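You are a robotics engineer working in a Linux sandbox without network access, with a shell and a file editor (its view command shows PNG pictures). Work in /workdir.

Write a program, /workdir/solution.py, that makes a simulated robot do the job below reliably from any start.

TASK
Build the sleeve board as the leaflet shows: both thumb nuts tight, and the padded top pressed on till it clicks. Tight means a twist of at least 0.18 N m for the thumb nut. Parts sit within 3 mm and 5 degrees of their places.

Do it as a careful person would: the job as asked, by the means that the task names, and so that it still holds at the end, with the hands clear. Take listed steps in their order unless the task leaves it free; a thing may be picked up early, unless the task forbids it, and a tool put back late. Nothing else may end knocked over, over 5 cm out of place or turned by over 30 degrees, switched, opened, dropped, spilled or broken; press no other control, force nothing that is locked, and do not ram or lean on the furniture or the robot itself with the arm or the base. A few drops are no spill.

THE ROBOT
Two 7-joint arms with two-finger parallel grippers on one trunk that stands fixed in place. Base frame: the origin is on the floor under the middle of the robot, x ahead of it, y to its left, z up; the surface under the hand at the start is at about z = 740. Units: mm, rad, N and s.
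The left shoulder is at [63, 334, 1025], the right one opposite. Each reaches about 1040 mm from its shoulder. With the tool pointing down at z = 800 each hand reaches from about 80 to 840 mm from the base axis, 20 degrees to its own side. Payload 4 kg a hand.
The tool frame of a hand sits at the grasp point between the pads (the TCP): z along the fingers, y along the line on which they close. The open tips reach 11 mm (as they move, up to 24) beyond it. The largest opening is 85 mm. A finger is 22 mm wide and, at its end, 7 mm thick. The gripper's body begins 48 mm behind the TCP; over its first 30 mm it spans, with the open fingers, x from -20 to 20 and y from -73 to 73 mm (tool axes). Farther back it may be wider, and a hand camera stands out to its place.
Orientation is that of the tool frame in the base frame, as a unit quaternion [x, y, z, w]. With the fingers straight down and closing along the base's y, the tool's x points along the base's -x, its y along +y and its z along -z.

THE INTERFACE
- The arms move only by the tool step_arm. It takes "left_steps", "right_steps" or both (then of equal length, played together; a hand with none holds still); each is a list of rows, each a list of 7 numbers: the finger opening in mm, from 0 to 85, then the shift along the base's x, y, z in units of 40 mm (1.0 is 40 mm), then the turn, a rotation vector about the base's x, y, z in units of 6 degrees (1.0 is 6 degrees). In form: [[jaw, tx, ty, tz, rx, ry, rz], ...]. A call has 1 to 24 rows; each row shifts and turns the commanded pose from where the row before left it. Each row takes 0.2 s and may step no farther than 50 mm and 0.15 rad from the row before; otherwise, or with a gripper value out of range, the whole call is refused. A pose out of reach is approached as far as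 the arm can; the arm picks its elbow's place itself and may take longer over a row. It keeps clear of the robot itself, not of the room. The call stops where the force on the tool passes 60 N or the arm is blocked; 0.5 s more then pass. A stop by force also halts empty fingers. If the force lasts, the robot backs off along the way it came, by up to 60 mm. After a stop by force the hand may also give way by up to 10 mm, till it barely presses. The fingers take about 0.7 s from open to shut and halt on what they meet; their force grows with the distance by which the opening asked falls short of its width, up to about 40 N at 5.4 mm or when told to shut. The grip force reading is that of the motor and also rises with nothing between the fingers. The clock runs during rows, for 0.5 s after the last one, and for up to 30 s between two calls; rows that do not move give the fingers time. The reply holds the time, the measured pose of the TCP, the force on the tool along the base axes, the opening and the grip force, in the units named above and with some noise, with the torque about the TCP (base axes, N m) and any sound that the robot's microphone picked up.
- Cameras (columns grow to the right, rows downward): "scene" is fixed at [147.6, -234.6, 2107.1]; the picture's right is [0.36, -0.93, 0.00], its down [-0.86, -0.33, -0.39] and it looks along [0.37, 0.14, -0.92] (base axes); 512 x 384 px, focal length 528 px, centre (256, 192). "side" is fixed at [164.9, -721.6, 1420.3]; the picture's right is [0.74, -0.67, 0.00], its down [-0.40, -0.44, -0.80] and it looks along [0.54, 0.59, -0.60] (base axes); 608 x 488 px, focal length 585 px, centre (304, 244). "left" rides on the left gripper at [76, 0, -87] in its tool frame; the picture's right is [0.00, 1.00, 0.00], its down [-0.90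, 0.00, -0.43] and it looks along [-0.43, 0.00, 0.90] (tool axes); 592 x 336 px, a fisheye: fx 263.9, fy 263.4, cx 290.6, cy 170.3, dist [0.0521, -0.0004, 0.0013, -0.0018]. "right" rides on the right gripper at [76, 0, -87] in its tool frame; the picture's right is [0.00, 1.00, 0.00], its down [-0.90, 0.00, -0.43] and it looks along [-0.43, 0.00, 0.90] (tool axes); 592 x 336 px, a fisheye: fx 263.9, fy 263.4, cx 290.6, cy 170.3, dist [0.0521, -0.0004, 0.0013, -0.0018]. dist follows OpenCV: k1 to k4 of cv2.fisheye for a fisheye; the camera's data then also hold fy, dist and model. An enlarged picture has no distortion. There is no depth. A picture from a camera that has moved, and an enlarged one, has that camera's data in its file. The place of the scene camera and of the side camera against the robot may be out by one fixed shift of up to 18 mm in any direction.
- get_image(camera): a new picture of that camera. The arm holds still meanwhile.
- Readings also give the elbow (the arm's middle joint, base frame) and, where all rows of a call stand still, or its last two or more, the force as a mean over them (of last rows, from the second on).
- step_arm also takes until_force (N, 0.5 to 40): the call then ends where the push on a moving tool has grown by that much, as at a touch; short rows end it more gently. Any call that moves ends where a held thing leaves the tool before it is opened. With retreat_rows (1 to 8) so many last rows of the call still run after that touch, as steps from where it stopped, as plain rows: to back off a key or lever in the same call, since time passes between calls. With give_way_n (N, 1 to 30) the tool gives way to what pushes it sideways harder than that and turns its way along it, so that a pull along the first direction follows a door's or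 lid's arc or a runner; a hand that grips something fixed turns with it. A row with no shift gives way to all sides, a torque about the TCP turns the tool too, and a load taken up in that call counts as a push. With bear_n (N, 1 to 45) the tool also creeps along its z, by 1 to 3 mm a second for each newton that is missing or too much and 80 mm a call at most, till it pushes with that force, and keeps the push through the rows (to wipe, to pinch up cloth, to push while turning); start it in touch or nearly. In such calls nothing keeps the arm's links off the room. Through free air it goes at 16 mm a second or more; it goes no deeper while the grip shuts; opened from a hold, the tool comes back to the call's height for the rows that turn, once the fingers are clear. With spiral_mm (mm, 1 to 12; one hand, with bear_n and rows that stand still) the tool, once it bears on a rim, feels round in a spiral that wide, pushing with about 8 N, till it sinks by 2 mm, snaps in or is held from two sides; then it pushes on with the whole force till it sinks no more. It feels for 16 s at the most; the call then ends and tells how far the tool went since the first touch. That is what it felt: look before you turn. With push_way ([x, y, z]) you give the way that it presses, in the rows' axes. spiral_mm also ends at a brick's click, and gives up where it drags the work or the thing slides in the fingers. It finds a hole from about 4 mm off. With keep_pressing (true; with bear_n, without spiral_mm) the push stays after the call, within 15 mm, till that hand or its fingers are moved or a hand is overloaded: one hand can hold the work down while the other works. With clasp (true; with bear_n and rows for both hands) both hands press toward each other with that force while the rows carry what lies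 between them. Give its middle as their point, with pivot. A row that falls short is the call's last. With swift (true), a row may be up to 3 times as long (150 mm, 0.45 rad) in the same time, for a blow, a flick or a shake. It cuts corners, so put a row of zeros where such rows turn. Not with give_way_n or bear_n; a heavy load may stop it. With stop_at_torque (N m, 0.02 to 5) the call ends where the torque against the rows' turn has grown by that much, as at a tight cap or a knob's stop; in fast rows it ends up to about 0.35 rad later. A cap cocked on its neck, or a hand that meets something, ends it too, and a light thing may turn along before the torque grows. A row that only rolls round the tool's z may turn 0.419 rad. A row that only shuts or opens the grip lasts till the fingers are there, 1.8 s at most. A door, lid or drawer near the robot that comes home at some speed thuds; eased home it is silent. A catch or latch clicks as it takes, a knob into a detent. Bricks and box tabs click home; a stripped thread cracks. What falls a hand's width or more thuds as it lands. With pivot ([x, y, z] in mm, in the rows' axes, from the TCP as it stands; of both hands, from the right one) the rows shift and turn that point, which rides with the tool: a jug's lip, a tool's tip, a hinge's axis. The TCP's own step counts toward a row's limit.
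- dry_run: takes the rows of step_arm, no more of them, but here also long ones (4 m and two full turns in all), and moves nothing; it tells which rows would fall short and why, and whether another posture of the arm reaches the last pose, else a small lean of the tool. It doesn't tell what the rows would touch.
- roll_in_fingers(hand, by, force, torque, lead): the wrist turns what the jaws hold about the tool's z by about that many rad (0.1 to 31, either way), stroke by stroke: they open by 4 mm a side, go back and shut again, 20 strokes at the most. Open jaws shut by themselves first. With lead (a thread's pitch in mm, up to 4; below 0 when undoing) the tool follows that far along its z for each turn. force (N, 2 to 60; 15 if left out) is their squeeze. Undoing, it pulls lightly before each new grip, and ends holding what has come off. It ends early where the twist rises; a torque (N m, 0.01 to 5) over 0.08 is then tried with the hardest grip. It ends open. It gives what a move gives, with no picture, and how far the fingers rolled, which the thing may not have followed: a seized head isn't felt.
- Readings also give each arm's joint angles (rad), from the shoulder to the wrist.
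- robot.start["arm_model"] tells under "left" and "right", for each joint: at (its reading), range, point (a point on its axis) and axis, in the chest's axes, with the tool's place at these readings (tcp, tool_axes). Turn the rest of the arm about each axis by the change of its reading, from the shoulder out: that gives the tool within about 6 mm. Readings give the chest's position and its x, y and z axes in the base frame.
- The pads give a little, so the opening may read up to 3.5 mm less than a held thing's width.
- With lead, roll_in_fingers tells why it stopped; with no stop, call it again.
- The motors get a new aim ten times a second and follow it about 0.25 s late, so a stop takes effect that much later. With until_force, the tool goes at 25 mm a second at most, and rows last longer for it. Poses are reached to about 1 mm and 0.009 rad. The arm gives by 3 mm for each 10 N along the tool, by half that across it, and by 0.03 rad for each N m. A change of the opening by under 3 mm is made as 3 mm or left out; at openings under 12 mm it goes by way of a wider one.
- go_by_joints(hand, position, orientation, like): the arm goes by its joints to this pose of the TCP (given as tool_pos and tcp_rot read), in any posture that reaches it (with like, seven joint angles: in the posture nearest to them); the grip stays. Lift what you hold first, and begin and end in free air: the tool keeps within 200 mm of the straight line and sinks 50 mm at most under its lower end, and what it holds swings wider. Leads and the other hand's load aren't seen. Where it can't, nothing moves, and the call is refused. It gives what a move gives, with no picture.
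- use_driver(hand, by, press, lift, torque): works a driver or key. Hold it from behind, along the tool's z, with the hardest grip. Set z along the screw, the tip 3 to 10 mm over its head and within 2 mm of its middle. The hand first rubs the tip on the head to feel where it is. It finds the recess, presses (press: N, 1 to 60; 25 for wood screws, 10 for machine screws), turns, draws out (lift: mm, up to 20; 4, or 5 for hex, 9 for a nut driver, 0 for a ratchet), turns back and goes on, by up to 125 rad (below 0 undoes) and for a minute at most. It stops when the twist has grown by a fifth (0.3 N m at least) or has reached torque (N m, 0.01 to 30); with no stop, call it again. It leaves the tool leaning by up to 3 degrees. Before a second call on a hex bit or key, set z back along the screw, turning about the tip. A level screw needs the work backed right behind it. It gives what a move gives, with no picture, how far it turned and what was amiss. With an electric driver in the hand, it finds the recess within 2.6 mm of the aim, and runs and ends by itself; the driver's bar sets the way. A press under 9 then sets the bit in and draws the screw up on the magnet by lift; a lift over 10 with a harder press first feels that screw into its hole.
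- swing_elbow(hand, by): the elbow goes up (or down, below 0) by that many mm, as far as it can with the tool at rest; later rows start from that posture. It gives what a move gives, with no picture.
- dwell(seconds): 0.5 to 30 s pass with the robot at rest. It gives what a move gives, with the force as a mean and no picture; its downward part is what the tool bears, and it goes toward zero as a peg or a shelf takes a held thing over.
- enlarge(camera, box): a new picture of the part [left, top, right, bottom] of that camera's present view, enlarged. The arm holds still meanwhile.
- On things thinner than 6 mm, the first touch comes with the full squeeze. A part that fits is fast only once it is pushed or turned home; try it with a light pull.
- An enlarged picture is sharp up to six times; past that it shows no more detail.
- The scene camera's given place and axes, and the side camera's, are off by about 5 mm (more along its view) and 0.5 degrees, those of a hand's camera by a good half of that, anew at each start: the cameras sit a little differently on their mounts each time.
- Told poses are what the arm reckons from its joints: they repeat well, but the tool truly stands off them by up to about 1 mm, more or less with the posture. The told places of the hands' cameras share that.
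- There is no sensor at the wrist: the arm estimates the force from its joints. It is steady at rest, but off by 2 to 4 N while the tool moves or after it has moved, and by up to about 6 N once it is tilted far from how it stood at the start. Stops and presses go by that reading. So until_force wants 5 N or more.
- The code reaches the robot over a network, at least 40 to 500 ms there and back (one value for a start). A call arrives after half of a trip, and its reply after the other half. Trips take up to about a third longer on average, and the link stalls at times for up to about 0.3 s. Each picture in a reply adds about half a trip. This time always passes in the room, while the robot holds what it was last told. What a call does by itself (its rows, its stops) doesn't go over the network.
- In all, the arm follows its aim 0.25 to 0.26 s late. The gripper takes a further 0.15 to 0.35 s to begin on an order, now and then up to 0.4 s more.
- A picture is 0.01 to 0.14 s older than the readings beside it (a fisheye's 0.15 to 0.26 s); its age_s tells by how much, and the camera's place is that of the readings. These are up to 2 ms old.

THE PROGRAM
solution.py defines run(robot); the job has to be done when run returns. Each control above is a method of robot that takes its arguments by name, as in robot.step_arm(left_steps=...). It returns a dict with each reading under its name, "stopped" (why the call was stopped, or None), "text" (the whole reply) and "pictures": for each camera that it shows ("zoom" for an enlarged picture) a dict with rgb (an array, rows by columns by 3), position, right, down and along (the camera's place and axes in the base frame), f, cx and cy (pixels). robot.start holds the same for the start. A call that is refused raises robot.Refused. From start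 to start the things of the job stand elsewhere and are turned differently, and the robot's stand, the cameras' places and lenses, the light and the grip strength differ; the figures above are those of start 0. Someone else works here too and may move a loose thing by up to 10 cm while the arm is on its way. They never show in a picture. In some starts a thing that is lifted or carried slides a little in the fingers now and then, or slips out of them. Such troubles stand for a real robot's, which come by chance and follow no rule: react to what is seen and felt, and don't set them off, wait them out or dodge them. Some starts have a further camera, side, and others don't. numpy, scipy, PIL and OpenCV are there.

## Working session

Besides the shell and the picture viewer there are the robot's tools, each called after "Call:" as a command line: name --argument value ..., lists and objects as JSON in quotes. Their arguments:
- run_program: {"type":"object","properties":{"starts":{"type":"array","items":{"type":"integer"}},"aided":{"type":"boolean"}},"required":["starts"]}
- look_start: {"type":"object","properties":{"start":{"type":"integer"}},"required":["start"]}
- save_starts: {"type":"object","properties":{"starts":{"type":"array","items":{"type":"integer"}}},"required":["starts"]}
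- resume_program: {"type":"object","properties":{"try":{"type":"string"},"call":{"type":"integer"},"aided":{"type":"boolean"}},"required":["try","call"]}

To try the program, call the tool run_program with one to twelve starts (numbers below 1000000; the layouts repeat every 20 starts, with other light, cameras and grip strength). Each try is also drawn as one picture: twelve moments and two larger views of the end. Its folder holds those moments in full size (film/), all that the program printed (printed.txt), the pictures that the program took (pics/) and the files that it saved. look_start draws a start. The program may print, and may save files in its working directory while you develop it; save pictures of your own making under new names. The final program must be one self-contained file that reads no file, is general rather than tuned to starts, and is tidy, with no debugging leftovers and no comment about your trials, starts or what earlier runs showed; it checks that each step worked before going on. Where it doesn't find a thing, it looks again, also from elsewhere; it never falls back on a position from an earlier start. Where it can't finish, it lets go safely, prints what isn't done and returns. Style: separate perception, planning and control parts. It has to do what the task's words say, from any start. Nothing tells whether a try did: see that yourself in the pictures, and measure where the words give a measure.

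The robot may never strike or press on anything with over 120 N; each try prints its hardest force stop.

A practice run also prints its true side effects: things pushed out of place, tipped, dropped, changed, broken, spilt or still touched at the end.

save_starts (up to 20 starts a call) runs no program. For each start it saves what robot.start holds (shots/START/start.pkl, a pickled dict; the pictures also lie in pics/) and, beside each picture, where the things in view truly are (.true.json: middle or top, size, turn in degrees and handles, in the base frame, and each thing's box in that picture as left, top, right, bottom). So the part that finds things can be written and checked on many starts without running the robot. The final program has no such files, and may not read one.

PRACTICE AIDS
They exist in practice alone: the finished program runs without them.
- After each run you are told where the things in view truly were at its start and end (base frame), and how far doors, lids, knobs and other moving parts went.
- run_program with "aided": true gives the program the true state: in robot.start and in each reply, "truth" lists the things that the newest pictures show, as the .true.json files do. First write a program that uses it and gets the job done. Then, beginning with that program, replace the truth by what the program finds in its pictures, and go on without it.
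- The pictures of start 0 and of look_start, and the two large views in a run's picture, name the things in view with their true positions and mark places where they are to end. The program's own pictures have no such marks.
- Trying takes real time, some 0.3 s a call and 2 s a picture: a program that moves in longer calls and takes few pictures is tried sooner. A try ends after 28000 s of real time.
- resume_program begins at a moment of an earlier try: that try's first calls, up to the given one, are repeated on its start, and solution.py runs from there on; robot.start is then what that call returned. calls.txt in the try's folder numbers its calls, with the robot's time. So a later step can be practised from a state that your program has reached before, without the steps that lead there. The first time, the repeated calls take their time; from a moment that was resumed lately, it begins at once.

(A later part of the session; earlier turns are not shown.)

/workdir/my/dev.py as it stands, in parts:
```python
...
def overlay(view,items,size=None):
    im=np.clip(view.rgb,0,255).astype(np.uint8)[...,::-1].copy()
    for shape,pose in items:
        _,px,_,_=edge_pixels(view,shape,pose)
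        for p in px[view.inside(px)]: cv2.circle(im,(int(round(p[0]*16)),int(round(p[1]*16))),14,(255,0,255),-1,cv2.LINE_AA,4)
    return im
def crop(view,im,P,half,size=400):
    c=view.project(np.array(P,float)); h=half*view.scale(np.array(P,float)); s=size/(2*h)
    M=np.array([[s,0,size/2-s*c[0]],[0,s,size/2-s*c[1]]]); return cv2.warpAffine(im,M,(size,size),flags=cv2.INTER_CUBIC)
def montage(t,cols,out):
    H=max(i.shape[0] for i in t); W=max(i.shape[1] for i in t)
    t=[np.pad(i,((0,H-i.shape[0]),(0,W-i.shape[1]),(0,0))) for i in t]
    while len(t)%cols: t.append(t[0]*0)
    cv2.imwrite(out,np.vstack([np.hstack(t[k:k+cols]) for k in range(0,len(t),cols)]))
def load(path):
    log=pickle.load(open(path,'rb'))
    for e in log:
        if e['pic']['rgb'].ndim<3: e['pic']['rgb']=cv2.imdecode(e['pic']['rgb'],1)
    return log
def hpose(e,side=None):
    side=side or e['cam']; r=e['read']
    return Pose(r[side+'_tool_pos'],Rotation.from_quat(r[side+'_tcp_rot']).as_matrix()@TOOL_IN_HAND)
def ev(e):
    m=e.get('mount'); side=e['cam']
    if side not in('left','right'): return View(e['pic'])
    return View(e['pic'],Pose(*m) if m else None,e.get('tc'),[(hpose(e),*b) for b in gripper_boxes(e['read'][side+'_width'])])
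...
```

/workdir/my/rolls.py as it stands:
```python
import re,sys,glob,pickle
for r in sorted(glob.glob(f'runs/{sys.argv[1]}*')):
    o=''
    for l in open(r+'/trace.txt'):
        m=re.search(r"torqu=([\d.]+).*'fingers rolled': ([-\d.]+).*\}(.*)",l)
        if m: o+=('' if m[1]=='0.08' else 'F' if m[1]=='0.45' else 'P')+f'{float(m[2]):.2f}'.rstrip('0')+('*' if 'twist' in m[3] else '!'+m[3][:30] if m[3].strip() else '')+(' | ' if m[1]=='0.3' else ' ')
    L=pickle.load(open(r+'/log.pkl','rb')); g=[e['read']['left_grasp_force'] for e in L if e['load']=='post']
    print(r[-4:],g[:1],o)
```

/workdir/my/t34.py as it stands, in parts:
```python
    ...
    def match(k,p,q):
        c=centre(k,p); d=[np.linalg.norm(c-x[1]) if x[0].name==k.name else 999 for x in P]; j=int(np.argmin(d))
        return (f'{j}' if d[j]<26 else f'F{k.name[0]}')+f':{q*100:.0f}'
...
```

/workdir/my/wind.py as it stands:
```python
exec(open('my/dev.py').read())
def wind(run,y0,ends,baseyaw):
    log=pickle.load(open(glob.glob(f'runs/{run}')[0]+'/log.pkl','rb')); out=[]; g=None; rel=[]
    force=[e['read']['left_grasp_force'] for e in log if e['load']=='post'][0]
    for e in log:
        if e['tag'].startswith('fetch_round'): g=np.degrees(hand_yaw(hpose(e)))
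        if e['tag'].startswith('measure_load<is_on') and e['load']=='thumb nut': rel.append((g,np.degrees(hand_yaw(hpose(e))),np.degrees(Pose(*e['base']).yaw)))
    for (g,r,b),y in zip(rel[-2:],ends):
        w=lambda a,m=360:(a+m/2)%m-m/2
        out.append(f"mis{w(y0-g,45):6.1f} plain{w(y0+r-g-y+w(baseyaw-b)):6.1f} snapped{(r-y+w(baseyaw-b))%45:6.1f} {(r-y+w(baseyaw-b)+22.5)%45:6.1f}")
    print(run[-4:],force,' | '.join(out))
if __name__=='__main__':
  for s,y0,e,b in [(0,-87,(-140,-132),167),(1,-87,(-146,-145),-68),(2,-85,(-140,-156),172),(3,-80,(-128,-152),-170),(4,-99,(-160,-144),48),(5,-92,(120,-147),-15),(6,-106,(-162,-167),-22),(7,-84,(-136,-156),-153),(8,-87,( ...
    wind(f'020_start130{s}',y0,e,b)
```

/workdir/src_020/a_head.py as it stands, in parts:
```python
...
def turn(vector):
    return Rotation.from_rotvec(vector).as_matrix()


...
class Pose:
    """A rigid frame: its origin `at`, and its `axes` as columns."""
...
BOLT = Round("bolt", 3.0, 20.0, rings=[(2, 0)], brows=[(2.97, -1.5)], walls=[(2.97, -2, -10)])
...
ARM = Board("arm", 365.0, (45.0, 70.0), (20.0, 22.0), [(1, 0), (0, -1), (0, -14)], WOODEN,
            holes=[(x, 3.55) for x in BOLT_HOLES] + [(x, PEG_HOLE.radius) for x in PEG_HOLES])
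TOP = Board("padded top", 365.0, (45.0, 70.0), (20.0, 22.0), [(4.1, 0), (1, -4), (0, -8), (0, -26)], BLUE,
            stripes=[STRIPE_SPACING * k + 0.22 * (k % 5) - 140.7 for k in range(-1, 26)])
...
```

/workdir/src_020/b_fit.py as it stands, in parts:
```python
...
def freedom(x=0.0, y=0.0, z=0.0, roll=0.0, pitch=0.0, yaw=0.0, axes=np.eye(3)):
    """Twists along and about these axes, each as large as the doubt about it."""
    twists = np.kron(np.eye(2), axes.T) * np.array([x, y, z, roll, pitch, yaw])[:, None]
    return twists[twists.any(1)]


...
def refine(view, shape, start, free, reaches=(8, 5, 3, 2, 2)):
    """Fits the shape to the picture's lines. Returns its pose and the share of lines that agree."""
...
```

Call:
run_program --starts '[1310,1311,1312,1313,1314,1315,1316,1317,1318,1319]'

```text
start 1310: the program ran to its end; ended at 981 s after 304 calls; force stops 0; side effects: none; picture: runs/021_start1310/film.png
truly, at the start (base frame, mm): sleeve board base middle [568.0, 35.0, 803.0], turned -18.0 degrees; sleeve board arm middle [662.0, -306.0, 767.0], turned 179.0 degrees; wooden post middle [706.0, 361.0, 783.0], turned -103.0 degrees; washer middle [592.0, 387.0, 755.0], turned -103.0 degrees; wooden post middle [685.0, 273.0, 783.0], turned -103.0 degrees; washer middle [571.0, 300.0, 755.0], turned -103.0 degrees; thumb nut middle [645.0, 375.0, 752.0], turned -103.0 degrees; thumb nut middle [625.0, 287.0, 752.0], turned -103.0 degrees; padded top middle [660.0, -400.0, 768.0], turned 179.0 degrees; sleeve board parts tray middle [635.0, 331.0, 747.0], turned -103.0 degrees; sleeve board tray middle [658.0, -353.0, 750.0], turned -91.0 degrees; small orange t-shirt middle [664.0, 602.0, 775.0], its own corners (two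 of the hem, then the upper outer ends) [[580.0, 595.0, 747.0], [649.0, 607.0, 745.0], [699.0, 494.0, 745.0], [614.0, 681.0, 745.0]], the middle of its top edge [737.0, 568.0, 749.0], 20% lying open; ironing tub middle [746.0, 582.0, 780.0], turned -95.0 degrees
truly, at the end (base frame, mm): sleeve board base middle [528.0, 44.0, 803.0], turned -19.0 degrees; sleeve board arm middle [526.0, 45.0, 842.0], turned -19.0 degrees; wooden post middle [651.0, 1.0, 797.0], turned -135.0 degrees; washer middle [542.0, 39.0, 850.0], turned -136.0 degrees; wooden post middle [542.0, 39.0, 797.0], turned -130.0 degrees; washer middle [651.0, 1.0, 850.0], turned -135.0 degrees; thumb nut middle [651.0, 1.0, 858.0], turned -171.0 degrees; thumb nut middle [542.0, 39.0, 858.0], turned -158.0 degrees; padded top middle [526.0, 45.0, 857.0], turned -19.0 degrees; small orange t-shirt middle [664.0, 602.0, 775.0], its own corners (two of the hem, then the upper outer ends) [[580.0, 595.0, 747.0], [649.0, 607.0, 745.0], [699.0, 494.0, 745.0], [614.0, 681.0, 745.0]], the middle of its top edge [737.0, 568.0, 749.0], 20% lying open; sleeve board parts tray middle [635.0, 331.0, 747.0], turned -103.0 degrees
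The sleeve board is built.
real 1738 {'step_arm': 647, 'get_image': 8, 'enlarge': 51, 'roll_in_fingers': 988}

start 1311: the program ran to its end; ended at 1118 s after 357 calls; force stops 0; side effects: none; picture: runs/021_start1311/film.png
truly, at the start (base frame, mm): sleeve board base middle [663.0, -24.0, 803.0], turned -82.0 degrees; sleeve board arm middle [730.0, -309.0, 767.0], turned -177.0 degrees; wooden post middle [683.0, 317.0, 783.0], turned -92.0 degrees; washer middle [566.0, 322.0, 755.0], turned -92.0 degrees; wooden post middle [680.0, 227.0, 783.0], turned -92.0 degrees; washer middle [563.0, 232.0, 755.0], turned -92.0 degrees; thumb nut middle [621.0, 320.0, 752.0], turned -92.0 degrees; thumb nut middle [618.0, 230.0, 752.0], turned -92.0 degrees; padded top middle [734.0, -403.0, 768.0], turned -177.0 degrees; sleeve board parts tray middle [620.0, 275.0, 747.0], turned -92.0 degrees
truly, at the end (base frame, mm): sleeve board base middle [560.0, -24.0, 803.0], turned -98.0 degrees; sleeve board arm middle [561.0, -22.0, 842.0], turned -98.0 degrees; wooden post middle [542.0, -153.0, 797.0], turned -139.0 degrees; washer middle [559.0, -40.0, 850.0], turned -138.0 degrees; wooden post middle [559.0, -39.0, 797.0], turned 160.0 degrees; washer middle [541.0, -153.0, 850.0], turned -123.0 degrees; thumb nut middle [542.0, -153.0, 858.0], turned -167.0 degrees; thumb nut middle [558.0, -39.0, 858.0], turned -128.0 degrees; padded top middle [561.0, -22.0, 857.0], turned -98.0 degrees; small orange t-shirt middle [584.0, 576.0, 775.0], its own corners (two of the hem, then the upper outer ends) [[502.0, 555.0, 747.0], [569.0, 578.0, 745.0], [636.0, 475.0, 745.0], [522.0, 646.0, 745.0]], the middle of its top edge [662.0,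 554.0, 749.0], 20% lying open; ironing tub middle [669.0, 570.0, 780.0], turned -86.0 degrees
the post on the middle bolt: the post slipped out of the fingers
the post on the outer bolt: the post slipped out of the fingers
The sleeve board is built.
real 1864 {'step_arm': 712, 'get_image': 10, 'enlarge': 61, 'roll_in_fingers': 1030}

start 1312: the program ran to its end; ended at 1056 s after 303 calls; force stops 0; side effects: none; picture: runs/021_start1312/film.png
truly, at the start (base frame, mm): sleeve board base middle [518.0, -68.0, 803.0], turned -56.0 degrees; sleeve board arm middle [711.0, -320.0, 767.0], turned 177.0 degrees; wooden post middle [687.0, 320.0, 783.0], turned -95.0 degrees; washer middle [570.0, 329.0, 755.0], turned -95.0 degrees; wooden post middle [680.0, 230.0, 783.0], turned -95.0 degrees; washer middle [563.0, 239.0, 755.0], turned -95.0 degrees; thumb nut middle [625.0, 325.0, 752.0], turned -95.0 degrees; thumb nut middle [618.0, 235.0, 752.0], turned -95.0 degrees; padded top middle [706.0, -414.0, 768.0], turned 177.0 degrees; sleeve board parts tray middle [622.0, 280.0, 747.0], turned -95.0 degrees
truly, at the end (base frame, mm): sleeve board base middle [482.0, -27.0, 803.0], turned -55.0 degrees; sleeve board arm middle [481.0, -25.0, 842.0], turned -55.0 degrees; wooden post middle [557.0, -134.0, 797.0], turned -137.0 degrees; washer middle [490.0, -40.0, 850.0], turned -145.0 degrees; wooden post middle [491.0, -39.0, 797.0], turned -116.0 degrees; washer middle [557.0, -134.0, 850.0], turned -117.0 degrees; thumb nut middle [557.0, -134.0, 858.0], turned -161.0 degrees; thumb nut middle [491.0, -40.0, 858.0], turned -147.0 degrees; padded top middle [481.0, -25.0, 857.0], turned -55.0 degrees; small orange t-shirt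 middle [610.0, 553.0, 775.0], its own corners (two of the hem, then the upper outer ends) [[527.0, 542.0, 747.0], [595.0, 557.0, 745.0], [651.0, 447.0, 745.0], [556.0, 629.0, 745.0]], the middle of its top edge [685.0, 523.0, 749.0], 20% lying open; ironing tub middle [694.0, 538.0, 780.0], turned -92.0 degrees
the post on the middle bolt: the post slipped out of the fingers
The sleeve board is built.
real 1740 {'step_arm': 667, 'get_image': 11, 'enlarge': 62, 'roll_in_fingers': 950}

start 1313: the program ran to its end; ended at 986 s after 306 calls; force stops 0; side effects: none; picture: runs/021_start1313/film.png
truly, at the start (base frame, mm): sleeve board base middle [665.0, -2.0, 803.0], turned 112.0 degrees; sleeve board arm middle [691.0, -289.0, 767.0], turned -170.0 degrees; wooden post middle [649.0, 397.0, 783.0], turned -85.0 degrees; washer middle [532.0, 386.0, 755.0], turned -85.0 degrees; wooden post middle [657.0, 307.0, 783.0], turned -85.0 degrees; washer middle [540.0, 296.0, 755.0], turned -85.0 degrees; thumb nut middle [587.0, 391.0, 752.0], turned -85.0 degrees; thumb nut middle [595.0, 301.0, 752.0], turned -85.0 degrees; padded top middle [707.0, -382.0, 768.0], turned -170.0 degrees; sleeve board parts tray middle [591.0, 346.0, 747.0], turned -85.0 degrees; small orange t-shirt middle [570.0, 610.0, 775.0], its own corners (two of the hem, then the upper outer ends) [[489.0, 590.0, 747.0], [555.0, 612.0, 745.0], [621.0, 508.0, 745.0], [509.0, 680.0, 745.0]], the middle of its top edge [648.0, 588.0, 749.0], 20% lying open; ironing tub middle [655.0, 603.0, 780.0], turned -87.0 degrees
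truly, at the end (base frame, mm): sleeve board base middle [649.0, -17.0, 803.0], turned 111.0 degrees; sleeve board arm middle [650.0, -20.0, 842.0], turned 111.0 degrees; wooden post middle [643.0, -4.0, 797.0], turned 149.0 degrees; washer middle [644.0, -4.0, 850.0], turned -123.0 degrees; wooden post middle [602.0, 104.0, 797.0], turned -106.0 degrees; washer middle [602.0, 103.0, 850.0], turned -96.0 degrees; thumb nut middle [602.0, 104.0, 858.0], turned -141.0 degrees; thumb nut middle [644.0, -3.0, 858.0], turned -135.0 degrees; padded top middle [650.0, -20.0, 857.0], turned 111.0 degrees; small orange t-shirt middle [570.0, 610.0, 775.0], its own corners (two of the hem, then the upper outer ends) [[489.0, 590.0, 747.0], [555.0, 612.0, 745.0], [621.0, 508.0, 745.0], [509.0, 680.0, 745.0]], the middle of its top edge [648.0, 588.0, 749.0], 20% lying open; ironing tub middle [655.0, 603.0, 780.0], turned -87.0 degrees; sleeve board parts tray middle [591.0, 346.0, 747.0], turned -85.0 degrees
The sleeve board is built.
real 1720 {'step_arm': 636, 'get_image': 9, 'enlarge': 50, 'roll_in_fingers': 976, 'go_by_joints': 3}

start 1314: the program ran to its end; ended at 1219 s after 346 calls; force stops 0; side effects: none; picture: runs/021_start1314/film.png
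truly, at the start (base frame, mm): sleeve board base middle [655.0, 20.0, 803.0], turned 128.0 degrees; sleeve board arm middle [736.0, -262.0, 767.0], turned -171.0 degrees; wooden post middle [668.0, 380.0, 783.0], turned -79.0 degrees; washer middle [553.0, 358.0, 755.0], turned -79.0 degrees; wooden post middle [685.0, 292.0, 783.0], turned -79.0 degrees; washer middle [570.0, 270.0, 755.0], turned -79.0 degrees; thumb nut middle [607.0, 369.0, 752.0], turned -79.0 degrees; thumb nut middle [624.0, 280.0, 752.0], turned -79.0 degrees; padded top middle [750.0, -355.0, 768.0], turned -171.0 degrees; sleeve board parts tray middle [616.0, 324.0, 747.0], turned -79.0 degrees
truly, at the end (base frame, mm): sleeve board base middle [635.0, -1.0, 803.0], turned 129.0 degrees; sleeve board arm middle [636.0, -3.0, 842.0], turned 128.0 degrees; wooden post middle [553.0, 101.0, 797.0], turned -109.0 degrees; washer middle [626.0, 10.0, 850.0], turned -107.0 degrees; wooden post middle [626.0, 11.0, 797.0], turned -104.0 degrees; washer middle [554.0, 101.0, 850.0], turned -101.0 degrees; thumb nut middle [554.0, 101.0, 858.0], turned -115.0 degrees; thumb nut middle [626.0, 11.0, 858.0], turned -118.0 degrees; padded top middle [636.0, -3.0, 857.0], turned 128.0 degrees; small orange t-shirt middle [579.0, 608.0, 775.0], its own corners (two of the hem, then the upper outer ends) [[498.0, 585.0, 747.0], [564.0, 610.0, 745.0], [634.0, 509.0, 745.0], [515.0, 676.0, 745.0]], the middle of its top edge [658.0, 589.0, 749.0], 20% lying open; ironing tub middle [664.0, 604.0, 780.0], turned -84.0 degrees; sleeve board parts tray middle [616.0, 324.0, 747.0], turned -79.0 degrees
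the nut on the middle bolt: the thumb nut has been moved
tightening the nut on the middle bolt: the nut is not tight on its washer
The sleeve board is built.
real 2060 {'step_arm': 755, 'get_image': 12, 'enlarge': 72, 'roll_in_fingers': 1162}

start 1315: the program ran to its end; ended at 1113 s after 312 calls; force stops 0; side effects: none; picture: runs/021_start1315/film.png
truly, at the start (base frame, mm): sleeve board base middle [650.0, -55.0, 803.0], turned 63.0 degrees; sleeve board arm middle [730.0, -343.0, 767.0], turned 179.0 degrees; wooden post middle [751.0, 287.0, 783.0], turned -97.0 degrees; washer middle [635.0, 302.0, 755.0], turned -97.0 degrees; wooden post middle [740.0, 198.0, 783.0], turned -97.0 degrees; washer middle [624.0, 212.0, 755.0], turned -97.0 degrees; thumb nut middle [690.0, 295.0, 752.0], turned -97.0 degrees; thumb nut middle [679.0, 206.0, 752.0], turned -97.0 degrees; padded top middle [729.0, -437.0, 768.0], turned 179.0 degrees; sleeve board parts tray middle [684.0, 250.0, 747.0], turned -97.0 degrees
truly, at the end (base frame, mm): sleeve board base middle [631.0, -36.0, 803.0], turned 66.0 degrees; sleeve board arm middle [630.0, -39.0, 842.0], turned 66.0 degrees; wooden post middle [685.0, 82.0, 797.0], turned -115.0 degrees; washer middle [637.0, -23.0, 850.0], turned -129.0 degrees; wooden post middle [638.0, -23.0, 797.0], turned -117.0 degrees; washer middle [685.0, 82.0, 850.0], turned -104.0 degrees; thumb nut middle [685.0, 82.0, 858.0], turned -145.0 degrees; thumb nut middle [637.0, -23.0, 858.0], turned 126.0 degrees; padded top middle [630.0, -39.0, 857.0], turned 66.0 degrees; small orange t-shirt middle [693.0, 555.0, 775.0], its own corners (two of the hem, then the upper outer ends) [[609.0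, 549.0, 747.0], [678.0, 560.0, 745.0], [727.0, 446.0, 745.0], [643.0, 634.0, 745.0]], the middle of its top edge [766.0, 520.0, 749.0], 20% lying open
The sleeve board is built.
real 1862 {'step_arm': 746, 'get_image': 11, 'enlarge': 73, 'roll_in_fingers': 992}

start 1316: the program ran to its end; ended at 1017 s after 312 calls; force stops 0; side effects: none; picture: runs/021_start1316/film.png
truly, at the start (base frame, mm): sleeve board base middle [631.0, -24.0, 803.0], turned 149.0 degrees; sleeve board arm middle [718.0, -363.0, 767.0], turned 174.0 degrees; wooden post middle [745.0, 271.0, 783.0], turned -88.0 degrees; washer middle [629.0, 266.0, 755.0], turned -88.0 degrees; wooden post middle [749.0, 181.0, 783.0], turned -88.0 degrees; washer middle [632.0, 177.0, 755.0], turned -88.0 degrees; thumb nut middle [683.0, 269.0, 752.0], turned -88.0 degrees; thumb nut middle [687.0, 179.0, 752.0], turned -88.0 degrees; padded top middle [708.0, -457.0, 768.0], turned 174.0 degrees; sleeve board tray middle [710.0, -410.0, 750.0], turned -96.0 degrees; sleeve board parts tray middle [685.0, 224.0, 747.0], turned -88.0 degrees
truly, at the end (base frame, mm): sleeve board base middle [631.0, -23.0, 803.0], turned 149.0 degrees; sleeve board arm middle [633.0, -25.0, 842.0], turned 149.0 degrees; wooden post middle [519.0, 44.0, 797.0], turned -115.0 degrees; washer middle [618.0, -16.0, 850.0], turned -111.0 degrees; wooden post middle [618.0, -16.0, 797.0], turned -108.0 degrees; washer middle [520.0, 43.0, 850.0], turned -108.0 degrees; thumb nut middle [618.0, -16.0, 858.0], turned -141.0 degrees; thumb nut middle [519.0, 43.0, 858.0], turned -136.0 degrees; padded top middle [633.0, -25.0, 857.0], turned 149.0 degrees; small orange t-shirt middle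 [709.0, 525.0, 775.0], its own corners (two of the hem, then the upper outer ends) [[626.0, 517.0, 747.0], [695.0, 529.0, 745.0], [746.0, 417.0, 745.0], [658.0, 603.0, 745.0]], the middle of its top edge [784.0, 492.0, 749.0], 20% lying open
the nut on the middle bolt: the thumb nut has been moved
The sleeve board is built.
real 1782 {'step_arm': 658, 'get_image': 8, 'enlarge': 58, 'roll_in_fingers': 1004}

start 1317: the program ran to its end; ended at 1239 s after 359 calls; force stops 0; side effects: none; picture: runs/021_start1317/film.png
truly, at the start (base frame, mm): sleeve board base middle [582.0, -16.0, 803.0], turned 11.0 degrees; sleeve board arm middle [734.0, -269.0, 767.0], turned -173.0 degrees; wooden post middle [665.0, 333.0, 783.0], turned -81.0 degrees; washer middle [550.0, 314.0, 755.0], turned -81.0 degrees; wooden post middle [680.0, 245.0, 783.0], turned -81.0 degrees; washer middle [565.0, 225.0, 755.0], turned -81.0 degrees; thumb nut middle [604.0, 323.0, 752.0], turned -81.0 degrees; thumb nut middle [619.0, 234.0, 752.0], turned -81.0 degrees; padded top middle [746.0, -362.0, 768.0], turned -173.0 degrees; sleeve board parts tray middle [611.0, 279.0, 747.0], turned -81.0 degrees; sleeve board tray middle [737.0, -315.0, 750.0], turned -83.0 degrees
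truly, at the end (base frame, mm): sleeve board base middle [514.0, -29.0, 803.0], turned 12.0 degrees; sleeve board arm middle [512.0, -30.0, 842.0], turned 13.0 degrees; wooden post middle [642.0, -2.0, 797.0], turned -109.0 degrees; washer middle [529.0, -26.0, 850.0], turned -112.0 degrees; wooden post middle [529.0, -26.0, 797.0], turned -110.0 degrees; washer middle [641.0, -2.0, 850.0], turned -104.0 degrees; thumb nut middle [641.0, -2.0, 858.0], turned -138.0 degrees; thumb nut middle [529.0, -26.0, 858.0], turned 142.0 degrees; padded top middle [512.0, -30.0, 857.0], turned 12.0 degrees; small orange t-shirt middle [589.0, 596.0, 775.0], its own corners (two of the hem, then the upper outer ends) [[508.0, 574.0, 747.0], [574.0, 598.0, 745.0], [644.0, 497.0, 745.0], [525.0, 665.0, 745.0]], the middle of its top edge [668.0, 577.0, 749.0], 20% lying open; ironing tub middle [674.0, 592.0, 780.0], turned -85.0 degrees
the nut on the middle bolt: the fingers did not shut on the thumb nut
tightening the nut on the outer bolt: the nut is not tight on its washer
The sleeve board is built.
real 2075 {'step_arm': 830, 'get_image': 15, 'enlarge': 88, 'roll_in_fingers': 1082}

start 1318: the program ran to its end; ended at 1038 s after 293 calls; force stops 0; side effects: none; picture: runs/021_start1318/film.png
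truly, at the start (base frame, mm): sleeve board base middle [548.0, 20.0, 803.0], turned 73.0 degrees; sleeve board arm middle [799.0, -276.0, 767.0], turned -178.0 degrees; wooden post middle [652.0, 384.0, 783.0], turned -90.0 degrees; washer middle [535.0, 385.0, 755.0], turned -90.0 degrees; wooden post middle [651.0, 294.0, 783.0], turned -90.0 degrees; washer middle [534.0, 295.0, 755.0], turned -90.0 degrees; thumb nut middle [590.0, 385.0, 752.0], turned -90.0 degrees; thumb nut middle [589.0, 295.0, 752.0], turned -90.0 degrees; padded top middle [802.0, -370.0, 768.0], turned -178.0 degrees; sleeve board parts tray middle [590.0, 340.0, 747.0], turned -90.0 degrees; small orange t-shirt middle [559.0, 603.0, 775.0], its own corners (two of the hem, then the upper outer ends) [[478.0, 579.0, 747.0], [544.0, 605.0, 745.0], [616.0, 505.0, 745.0], [493.0, 670.0, 745.0]], the middle of its top edge [638.0, 586.0, 749.0], 20% lying open; ironing tub middle [644.0, 601.0, 780.0], turned -83.0 degrees; small orange t-shirt middle [731.0, 610.0, 775.0], its own corners (two of the hem, then the upper outer ends) [[703.0, 598.0, 746.0], [731.0, 592.0, 745.0], [806.0, 533.0, 745.0], [706.0, 708.0, 746.0]], the middle of its top edge [771.0, 644.0, 746.0], 20% lying open; sleeve board leaflet middle [875.0, 126.0, 873.0], turned -81.0 degrees
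truly, at the end (base frame, mm): sleeve board base middle [548.0, 20.0, 803.0], turned 74.0 degrees; sleeve board arm middle [547.0, 18.0, 842.0], turned 73.0 degrees; wooden post middle [585.0, 144.0, 797.0], turned -120.0 degrees; washer middle [552.0, 34.0, 850.0], turned -132.0 degrees; wooden post middle [552.0, 34.0, 797.0], turned -114.0 degrees; washer middle [585.0, 145.0, 850.0], turned -104.0 degrees; thumb nut middle [585.0, 145.0, 858.0], turned -143.0 degrees; thumb nut middle [552.0, 34.0, 858.0], turned -142.0 degrees; padded top middle [547.0, 18.0, 857.0], turned 73.0 degrees; small orange t-shirt middle [559.0, 603.0, 775.0], its own corners (two of the hem, then the upper outer ends) [[478.0, 579.0, 747.0], [544.0, 605.0, 745.0], [616.0, 505.0, 745.0], [493.0, 670.0, 745.0]], the middle of its top edge [638.0, 586.0, 749.0], 20% lying open; ironing tub middle [644.0, 601.0, 780.0], turned -83.0 degrees; sleeve board parts tray middle [590.0, 340.0, 747.0], turned -90.0 degrees; small orange t-shirt middle [731.0, 610.0, 775.0], its own corners (two of the hem, then the upper outer ends) [[703.0, 598.0, 746.0], [731.0, 592.0, 745.0], [806.0, 533.0, 745.0], [706.0, 708.0, 746.0]], the middle of its top edge [771.0, 644.0, 746.0], 20% lying open
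The sleeve board is built.
real 1792 {'step_arm': 659, 'get_image': 8, 'enlarge': 63, 'roll_in_fingers': 1010, 'go_by_joints': 3}

start 1319: the program ran to its end; ended at 979 s after 288 calls; force stops 0; side effects: none; picture: runs/021_start1319/film.png
truly, at the start (base frame, mm): sleeve board base middle [533.0, -83.0, 803.0], turned 179.0 degrees; sleeve board arm middle [769.0, -302.0, 767.0], turned -179.0 degrees; wooden post middle [663.0, 332.0, 783.0], turned -89.0 degrees; washer middle [546.0, 331.0, 755.0], turned -89.0 degrees; wooden post middle [664.0, 242.0, 783.0], turned -89.0 degrees; washer middle [547.0, 241.0, 755.0], turned -89.0 degrees; thumb nut middle [601.0, 332.0, 752.0], turned -89.0 degrees; thumb nut middle [602.0, 242.0, 752.0], turned -89.0 degrees; padded top middle [771.0, -396.0, 768.0], turned -179.0 degrees; sleeve board parts tray middle [602.0, 287.0, 747.0], turned -89.0 degrees; sleeve board tray middle [768.0, -349.0, 750.0], turned -89.0 degrees
truly, at the end (base frame, mm): sleeve board base middle [533.0, -83.0, 803.0], turned 179.0 degrees; sleeve board arm middle [535.0, -84.0, 842.0], turned 179.0 degrees; wooden post middle [403.0, -81.0, 797.0], turned -140.0 degrees; washer middle [518.0, -83.0, 850.0], turned -134.0 degrees; wooden post middle [518.0, -82.0, 797.0], turned -122.0 degrees; washer middle [403.0, -81.0, 850.0], turned -124.0 degrees; thumb nut middle [518.0, -83.0, 858.0], turned -156.0 degrees; thumb nut middle [403.0, -81.0, 858.0], turned -157.0 degrees; padded top middle [535.0, -84.0, 857.0], turned 179.0 degrees; small orange t-shirt middle [553.0, 578.0, 775.0], its own corners (two of the hem, then the upper outer ends) [[472.0, 558.0, 747.0], [538.0, 580.0, 745.0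], [605.0, 476.0, 745.0], [492.0, 648.0, 745.0]], the middle of its top edge [631.0, 556.0, 749.0], 20% lying open; ironing tub middle [638.0, 571.0, 780.0], turned -87.0 degrees; small orange t-shirt middle [726.0, 574.0, 775.0], its own corners (two of the hem, then the upper outer ends) [[697.0, 564.0, 746.0], [724.0, 557.0, 745.0], [796.0, 494.0, 745.0], [707.0, 673.0, 746.0]], the middle of its top edge [767.0, 606.0, 746.0], 20% lying open
The sleeve board is built.
real 1715 {'step_arm': 622, 'get_image': 7, 'enlarge': 58, 'roll_in_fingers': 987}
```

```bash
cd /workdir && cp -r src src_021; python3 my/rolls.py 021; python3 - <<'E'
__name__='x'; exec(open('/workdir/my/wind.py').read())
for s,y0,e,b in [(0,-103,(-158,-171),-19),(1,-92,(-128,-167),-98),(2,-95,(-147,-161),-55),(3,-85,(-135,-141),111),(4,-79,(-118,-115),128),(5,-97,(126,-145),66),(6,-88,(-141,-136),149),(7,-81,(142,-138),13),(8,-90,(-142,-143),73),(9,-89,(-156,-157),179)]:
    wind(f'021_start131{s}',y0,e,b)
E
grep -c "heard': 'snap" runs/021*/trace.txt | tr '\n' ' '
```

```text
1310 [38.6] 15.88 12.57 8.76* F0.8 F0.17* F0.02* P0.02* | 15.53 15.71 5.64* F0.8 F0.19* F0.02* P0.* | 
1311 [37.1] 15.88 15.53 5.62* F0.8 F0.19* F0.8 P0.02* | 15.53 15.71 5.62* F0.8 F0.17* F0.8 P0.02* | 
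1312 [31.7] 15.88 12.57 8.76* F0.8 F0.21* F0.8 P0.04* | 15.53 15.71 5.6* F0.33* F0.8 F0.8 P0.35* | 
1313 [39.4] 15.53 12.57 9.43* F0.33* F0.04* F0.02* P0.02* | 15.71 15.71 5.62* F0.17* F0.02* F0.02* P0.* | 
1314 [28.3] 15.71 15.53 5.6* F0.8 F0.8 F0.37* P0.8 | 0.02* F0.8 F0.8 F0.8 P0.04* 15.88 15.71 5.62* F0.8 F0.8 F0.8 P0.35* | 
1315 [38.6] 15.53 12.57 9.65* F0.17* F0.02* F0.02* P0.* | 15.53 12.57 8.76* F0.17* F0.02* F0.02* P0.* | 
1316 [39.7] 15.53 15.71 6.28* F0.33* F0.02* F0.02* P0.02* | 15.9 12.57 8.76* F0.8 F0.19* F0.02* P0.* | 
1317 [35.6] 15.88 15.71 5.45* F0.8 F0.17* F0.02* P0.* | 15.53 12.57 9.65* F0.42* F0.02* F0.8 P0.8 | 0.* F0.8 F0.8 F0.8 P0.* 
1318 [35.4] 15.88 15.71 5.62* F0.8 F0.19* F0.8 P0.04* | 15.88 15.71 5.62* F0.8 F0.17* F0.02* P0.02* | 
1319 [37.7] 15.71 15.71 5.62* F0.17* F0.8 F0.17* P0.02* | 16.06 12.57 8.76* F0.8 F0.19* F0.02* P0.* | 
1310 38.6 mis  -8.8 plain  27.9 snapped  36.6   14.1 | mis -17.5 plain  34.2 snapped   6.7   29.2
1311 37.1 mis   8.3 plain   9.7 snapped   1.4   23.9 | mis  -1.1 plain  30.8 snapped  31.9    9.4
1312 31.7 mis   4.6 plain  21.4 snapped  16.7   39.2 | mis  -4.4 plain  23.6 snapped  28.0    5.5
1313 39.4 mis   8.2 plain  23.4 snapped  15.2   37.7 | mis  -1.9 plain  26.2 snapped  28.1    5.6
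1314 28.3 mis  16.0 plain  14.1 snapped  43.0   20.5 | mis  13.9 plain  13.4 snapped  44.5   22.0
1315 38.6 mis   4.4 plain  28.1 snapped  23.7    1.2 | mis  -3.8 plain  30.1 snapped  33.9   11.4
1316 39.7 mis   7.5 plain  26.4 snapped  18.9   41.4 | mis  14.6 plain  27.1 snapped  12.5   35.0
1317 35.6 mis  18.7 plain  20.5 snapped   1.8   24.3 | mis   8.7 plain  27.5 snapped  18.8   41.3
1318 35.4 mis   3.3 plain  23.9 snapped  20.6   43.1 | mis  -6.1 plain  27.0 snapped  33.1   10.6
1319 37.7 mis   0.8 plain  24.4 snapped  23.6    1.1 | mis  10.4 plain  27.3 snapped  16.9   39.4
runs/021_start1310/trace.txt:1 runs/021_start1311/trace.txt:1 runs/021_start1312/trace.txt:1 runs/021_start1313/trace.txt:1 runs/021_start1314/trace.txt:1 runs/021_start1315/trace.txt:1 runs/021_start1316/trace.txt:1 runs/021_start1317/trace.txt:1 runs/021_start1318/trace.txt:1 runs/021_start1319/trace.txt:1 
```

View /workdir/runs/021_start1311/film.png

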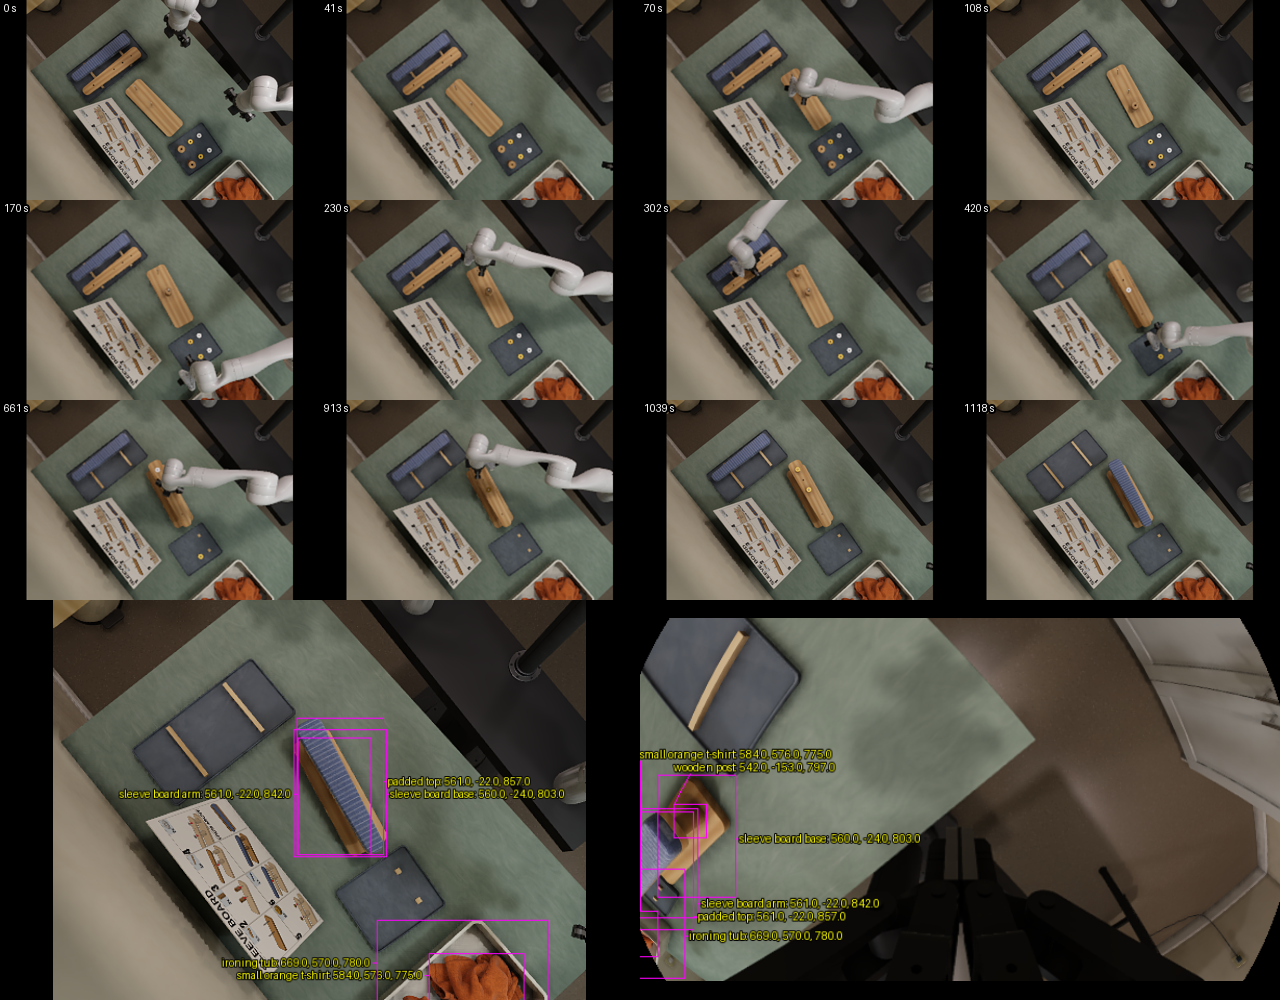

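```bash
cd /workdir && python3 -c "
import numpy as np; print(np.__version__, np.bincount([], minlength=4))"; ls runs/021_start1311/film; for r in runs/02[01]*; do echo -n "${r: -4}:"; grep -A1 "pic left.*find_on_bolt" $r/trace.txt | grep "= measure_upright" | sed -E "s/.*\['(.).*'\].* ([0-9.]+)\)/\1\2/" | tr '\n' ' '; echo; done
```

```text
2.3.5 [0 0 0 0]
00_0s.png
01_41s.png
02_70s.png
03_108s.png
04_170s.png
05_230s.png
06_302s.png
07_420s.png
08_661s.png
09_913s.png
10_1039s.png
11_1118s.png
1300:p0.71 p0.69 w0.86 w0.89 t0.90 t0.88 t0.87 t0.88 t0.87 t0.88 
1301:p0.69 p0.66 w0.84 w0.86 t0.83 t0.88 t0.81 t0.82 t0.82 t0.80 
1302:p0.67 p0.69 w0.88 w0.83 t0.85 t0.84 t0.85 t0.86 t0.86 t0.86 t0.88 t0.88 
1303:p0.65 p0.65 w0.88 w0.80 t0.84 t0.85 t0.83 t0.83 t0.82 t0.83 
1304:p0.71 p0.66 w0.85 w0.86 t0.83 t0.81 t0.81 t0.84 t0.85 t0.85 
1305:p0.67 p0.69 w0.83 w0.84 t0.30 t0.26 t0.31 t0.89 t0.86 t0.81 t0.81 t0.86 t0.85 t0.85 
1306:p0.05 b0.16 p0.05 p0.05 p0.68 p0.66 w0.85 w0.86 t0.84 t0.83 t0.85 t0.86 t0.84 t0.79 
1307:p0.66 p0.68 w0.89 w0.84 t0.87 t0.88 t0.85 t0.84 t0.84 t0.84 t0.83 t0.88 t0.86 t0.83 
1308:p0.67 p0.68 w0.78 w0.79 t0.83 t0.83 t0.79 t0.80 t0.84 t0.82 
1309:p0.69 p0.69 w0.82 w0.86 t0.81 t0.82 t0.82 t0.82 t0.82 t0.86 
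1310:p0.69 p0.73 w0.85 w0.85 t0.84 t0.85 t0.82 t0.85 t0.84 t0.81 
1311:p0.05 b0.16 p0.06 p0.06 p0.70 p0.06 b0.31 p0.07 p0.05 p0.69 w0.84 w0.85 t0.86 t0.82 t0.84 t0.86 t0.85 t0.86 
1312:p0.70 p0.70 w0.83 w0.85 t0.84 t0.84 t0.84 t0.82 t0.82 t0.81 
1313:p0.75 p0.72 w0.87 w0.88 t0.88 t0.86 t0.86 t0.84 t0.82 t0.86 
1314:p0.68 p0.69 w0.80 w0.88 t0.29 t0.30 t0.30 t0.85 t0.87 t0.85 t0.83 t0.83 t0.87 t0.86 t0.78 
1315:p0.73 p0.71 w0.87 w0.88 t0.88 t0.87 t0.86 t0.84 t0.82 t0.88 
1316:p0.65 p0.70 w0.83 w0.85 t0.29 t0.25 t0.27 t0.81 t0.84 t0.85 t0.81 t0.80 t0.80 
1317:p0.72 p0.68 w0.91 w0.86 t0.28 t0.33 t0.48 t0.89 t0.86 t0.86 t0.89 t0.88 t0.88 t0.87 t0.85 
1318:p0.68 p0.66 w0.83 w0.82 t0.85 t0.83 t0.80 t0.81 t0.85 t0.81 
1319:p0.64 p0.66 w0.86 w0.84 t0.80 t0.78 t0.83 t0.81 t0.82 t0.84 
```

```bash
cd /workdir && cat > my/margins.py <<'E'
import glob,re,collections,sys
D=collections.defaultdict(list)
for r in sorted(sum((glob.glob(f'runs/{p}*') for p in sys.argv[1:]),[])):
    tag=''
    for l in open(r+'/trace.txt'):
        m=re.match(r'  #(\d+) pic (\w+) \S+ (\S*)',l)
        if m: tag=m[3]; n=m[1]; cam=m[2]
        m=re.match(r"     = (\w+) (\[[^\]]*\]).* (-?[0-9.]+)\)$",l.rstrip())
        if m and m[1] not in('solve_mount',): D[(tag.split('<')[0]+('/s' if cam=='scene' else ''),m[1],m[2])].append((float(m[3]),r[5:8]+'_'+r[-4:]+'#'+n))
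for k,v in sorted(D.items()):
    h=collections.Counter(int(max(q,0)*20)*5 for q,_ in v)
    print(*k,' '.join(f'{b}:{h[b]}' for b in sorted(h)))
E
python3 my/margins.py 017 018 019 020 021
```

```text
calibrate_right measure_upright ['bolt'] 65:4 70:4 75:3 80:19 85:54 90:77 95:153 100:66
calibrate_right measure_upright ['post'] 60:1 65:6 70:14 75:55 80:105 85:137 90:58 95:4
draw_base measure_upright ['bolt'] 80:1 90:3 95:16 100:2
fetch_board refine ['arm'] 5:1 20:4 25:3 45:1 50:1 70:2 85:5 90:17 95:19 100:1
fetch_board refine ['padded top'] 50:2 60:1 65:7 70:9 75:8 80:4 85:7 90:1
fetch_round measure ['post'] 75:10 80:43 85:31
fetch_round measure ['thumb nut'] 5:1 10:1 15:1 30:1 35:2 40:1 45:1 60:2 65:2 70:1 75:3 80:21 85:49 90:17
fetch_round measure ['thumb nut~'] 30:1 65:1
fetch_round measure ['washer'] 15:1 40:1 70:1 75:1 80:4 85:8 90:46 95:35
find_base measure_upright ['bolt'] 0:60 5:1 10:3 15:24 20:5 25:3 30:4 35:1 40:2 45:3 85:14 90:13 95:19 100:60
find_on_bolt measure_upright ['post'] 0:1 5:23 60:3 65:48 70:24 75:1
find_on_bolt measure_upright ['thumb nut'] 10:16 15:7 20:38 25:57 30:25 35:13 40:2 45:1 60:2 65:1 75:4 80:84 85:77 90:3
find_on_bolt measure_upright ['washer'] 15:6 20:59 25:41 30:11 75:4 80:19 85:39 90:1
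find_round identify ['post'] 70:3 75:19 80:62
find_round identify ['post~'] 0:2 25:1 30:1 35:1
find_round identify ['thumb nut'] 0:14 5:9 10:7 15:2 20:4 30:1 40:2 45:1 50:1 75:2 80:3 85:13 90:85 95:16
find_round identify ['thumb nut~'] 0:2 5:2 10:3 15:3 20:4 25:1 40:1 45:1 55:2 60:2 65:1
find_round identify ['washer'] 0:3 5:7 10:4 15:3 20:1 30:1 35:1 45:1 60:2 80:8 85:25 90:37 95:29 100:1
measure_load measure_held ['arm'] 55:1 60:2 65:1 70:2 75:3 80:7 85:11 90:17 95:62 100:11
measure_load measure_held ['padded top'] 30:7 70:1 75:3 90:1 95:23 100:50
measure_load measure_held ['post'] 65:1 70:7 75:35 80:27 85:21 90:41 95:18
measure_load measure_held ['thumb nut'] 65:2 70:2 75:1 80:11 85:51 90:58 95:3
measure_load measure_held ['washer'] 65:1 70:2 75:18 80:37 85:10 90:25 95:35
measure_load measure_upright ['bolt'] 70:1 75:1 80:8 85:37 90:30 95:34 100:92
picture_board measure ['pocket'] 50:2 55:10 60:8 65:7 70:2 75:3 80:1 100:28
picture_board measure_board ['base'] 70:1 75:1 80:1 90:13 95:39 100:51
picture_board measure_loose_board ['arm'] 25:1 30:2 35:1 40:3 50:4 55:4 60:2 65:1 70:10 75:7 80:4 85:1 90:11 95:10
picture_board measure_loose_board ['padded top'] 5:5 15:9 20:8 25:3 35:1 70:4 75:3 80:19 85:14 90:13
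picture_board measure_mounted_arm [] 70:1 75:7 80:22 85:42 90:40 95:16
scene/s measure_board ['base'] 90:3 95:5 100:14
scene/s spot_board ['arm'] 50:2 60:1 70:4 75:9 80:25 85:4
scene/s spot_board ['base'] 50:1 60:4 65:2 70:9 75:53 80:60 85:32 90:94 95:1
scene/s spot_board ['padded top'] 60:2 75:7 80:7 85:20 90:16 95:1
sight_seat measure_upright ['bolt'] 80:9 85:9 90:29 95:22 100:3
sight_seat measure_upright ['peg hole'] 0:6 40:4 45:5 55:5 60:1 65:1 70:2 75:1 80:2 90:1 95:6 100:34
spot_boards spot_board ['arm'] 50:2 70:1 75:5 80:5 85:32
spot_boards spot_board ['base'] 45:9 50:37 55:11 60:25 65:11 70:27 75:8 80:21 85:13 90:71 95:1
spot_boards spot_board ['padded top'] 80:19 85:33 90:1
survey measure_upright ['post'] 70:2 75:3 80:27 85:91 90:183 95:74
survey measure_upright ['thumb nut'] 0:2 50:1 55:1 60:3 65:5 70:10 75:22 80:55 85:94 90:151 95:41
survey measure_upright ['washer'] 0:2 55:1 65:5 70:43 75:160 80:135 85:27 90:12 95:6 100:4
```

```bash
cd /workdir && cat >> my/margins.py <<'E'
print()
for k,t in {('fetch_board','refine',"['padded top']"):0.7,('fetch_board','refine',"['arm']"):0.8,('measure_load','measure_held',"['arm']"):0.75,('measure_load','measure_upright',"['bolt']"):0.8,('sight_seat','measure_upright',"['peg hole']"):0.9}.items():
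    print('LOW',*k,[x for x in sorted(D[k]) if x[0]<t and not x[1].startswith('018')])
E
python3 my/margins.py 012 013 014 017 019 020 021 | grep LOW
```

```text
LOW fetch_board refine ['padded top'] [(0.52, '020_1307#273'), (0.54, '021_1313#266'), (0.59, '014_1214#275'), (0.61, '012_1005#313'), (0.63, '020_1302#261'), (0.65, '021_1312#266'), (0.68, '012_1002#314'), (0.68, '020_1300#250'), (0.68, '021_1310#266'), (0.69, '013_1103#265'), (0.69, '013_1106#251'), (0.69, '014_1203#246'), (0.69, '014_1213#265'), (0.69, '020_1303#245'), (0.69, '021_1315#271'), (0.69, '021_1316#272')]
LOW fetch_board refine ['arm'] [(0.5, '019_2104#119'), (0.7, '019_2109#103')]
LOW measure_load measure_held ['arm'] [(0.55, '020_1304#124'), (0.63, '020_1302#106'), (0.64, '021_1310#118'), (0.66, '017_2108#115'), (0.68, '014_1216#107'), (0.7, '014_1217#124'), (0.72, '021_1311#169'), (0.73, '019_2109#121')]
LOW measure_load measure_upright ['bolt'] [(0.73, '013_1101#67'), (0.73, '020_1303#51'), (0.76, '020_1308#32'), (0.78, '014_1215#48'), (0.79, '012_1018#51'), (0.79, '013_1106#66')]
LOW sight_seat measure_upright ['peg hole'] [(0.0, '012_1013#270'), (0.0, '012_1013#302'), (0.0, '012_1013#304'), (0.0, '012_1013#324'), (0.0, '012_1013#326'), (0.0, '012_1013#334'), (0.0, '012_1013#336'), (0.0, '012_1013#344'), (0.0, '012_1013#346'), (0.0, '012_1013#354'), (0.0, '012_1013#356'), (0.06, '012_1013#272'), (0.75, '012_1013#294'), (0.78, '013_1101#273'), (0.78, '020_1307#284'), (0.81, '014_1201#408'), (0.81, '014_1212#272'), (0.81, '014_1217#284'), (0.81, '020_1304#282'), (0.83, '012_1013#292'), (0.84, '021_1317#331'), (0.88, '012_1013#314'), (0.88, '013_1107#260'), (0.88, '014_1203#255')]
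```

```bash
cd /workdir && cat > my/t43.py <<'E'
exec(open('my/dev.py').read()); import re
def res(r,n,key):
    L=open(f'runs/{r}/trace.txt').read().split(f'  #{n} pic')[1].split('\n  #')[0]
    l=[x for x in L.split('\n') if key in x][0]
    a=re.findall(r'\[([-0-9. e]+)\]',l); return Pose(np.array(a[0].split(),float),turn(np.radians(np.array(a[1].split(),float))))
T=[]
for r,n,sh,key in [('020_start1304',124,ARM,'measure_held'),('020_start1302',106,ARM,'measure_held'),('020_start1307',273,TOP,'refine'),('021_start1313',266,TOP,'refine'),('013_start1101',67,BOLT,'bolt'),('020_start1303',51,BOLT,'bolt'),('020_start1308',32,BOLT,'bolt'),('014_start1215',48,BOLT,'bolt')]:
    e=[e for e in load(f'runs/{r}/log.pkl') if e['n']==n][0]; v=ev(e); p=res(r,n,key if key!='bolt' else "['bolt']")
    if key=='measure_held': p=hpose(e)@p
    im=overlay(v,[(sh,p)])
    if sh is BOLT: im=crop(v,im,p.at,14,400)
    else: s=400/max(im.shape[:2]); im=cv2.resize(im,None,fx=s,fy=s,interpolation=cv2.INTER_AREA); print(r,n,e['tag'],[round(refine(v,k,p,freedom(x=2,y=2,z=1,yaw=0.01,axes=p.axes))[1],2) for k in (sh,sh.other_look)])
    T.append(im)
montage(T,4,'my/a.png')
E
python3 my/t43.py
```

```text
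020_start1304 124 measure_load<is_on [0.56, 0.56]
020_start1302 106 measure_load<is_on [0.61, 0.61]
020_start1307 273 fetch_board<fit_board [0.5, 0.59]
021_start1313 266 fetch_board<fit_board [0.57, 0.68]
```

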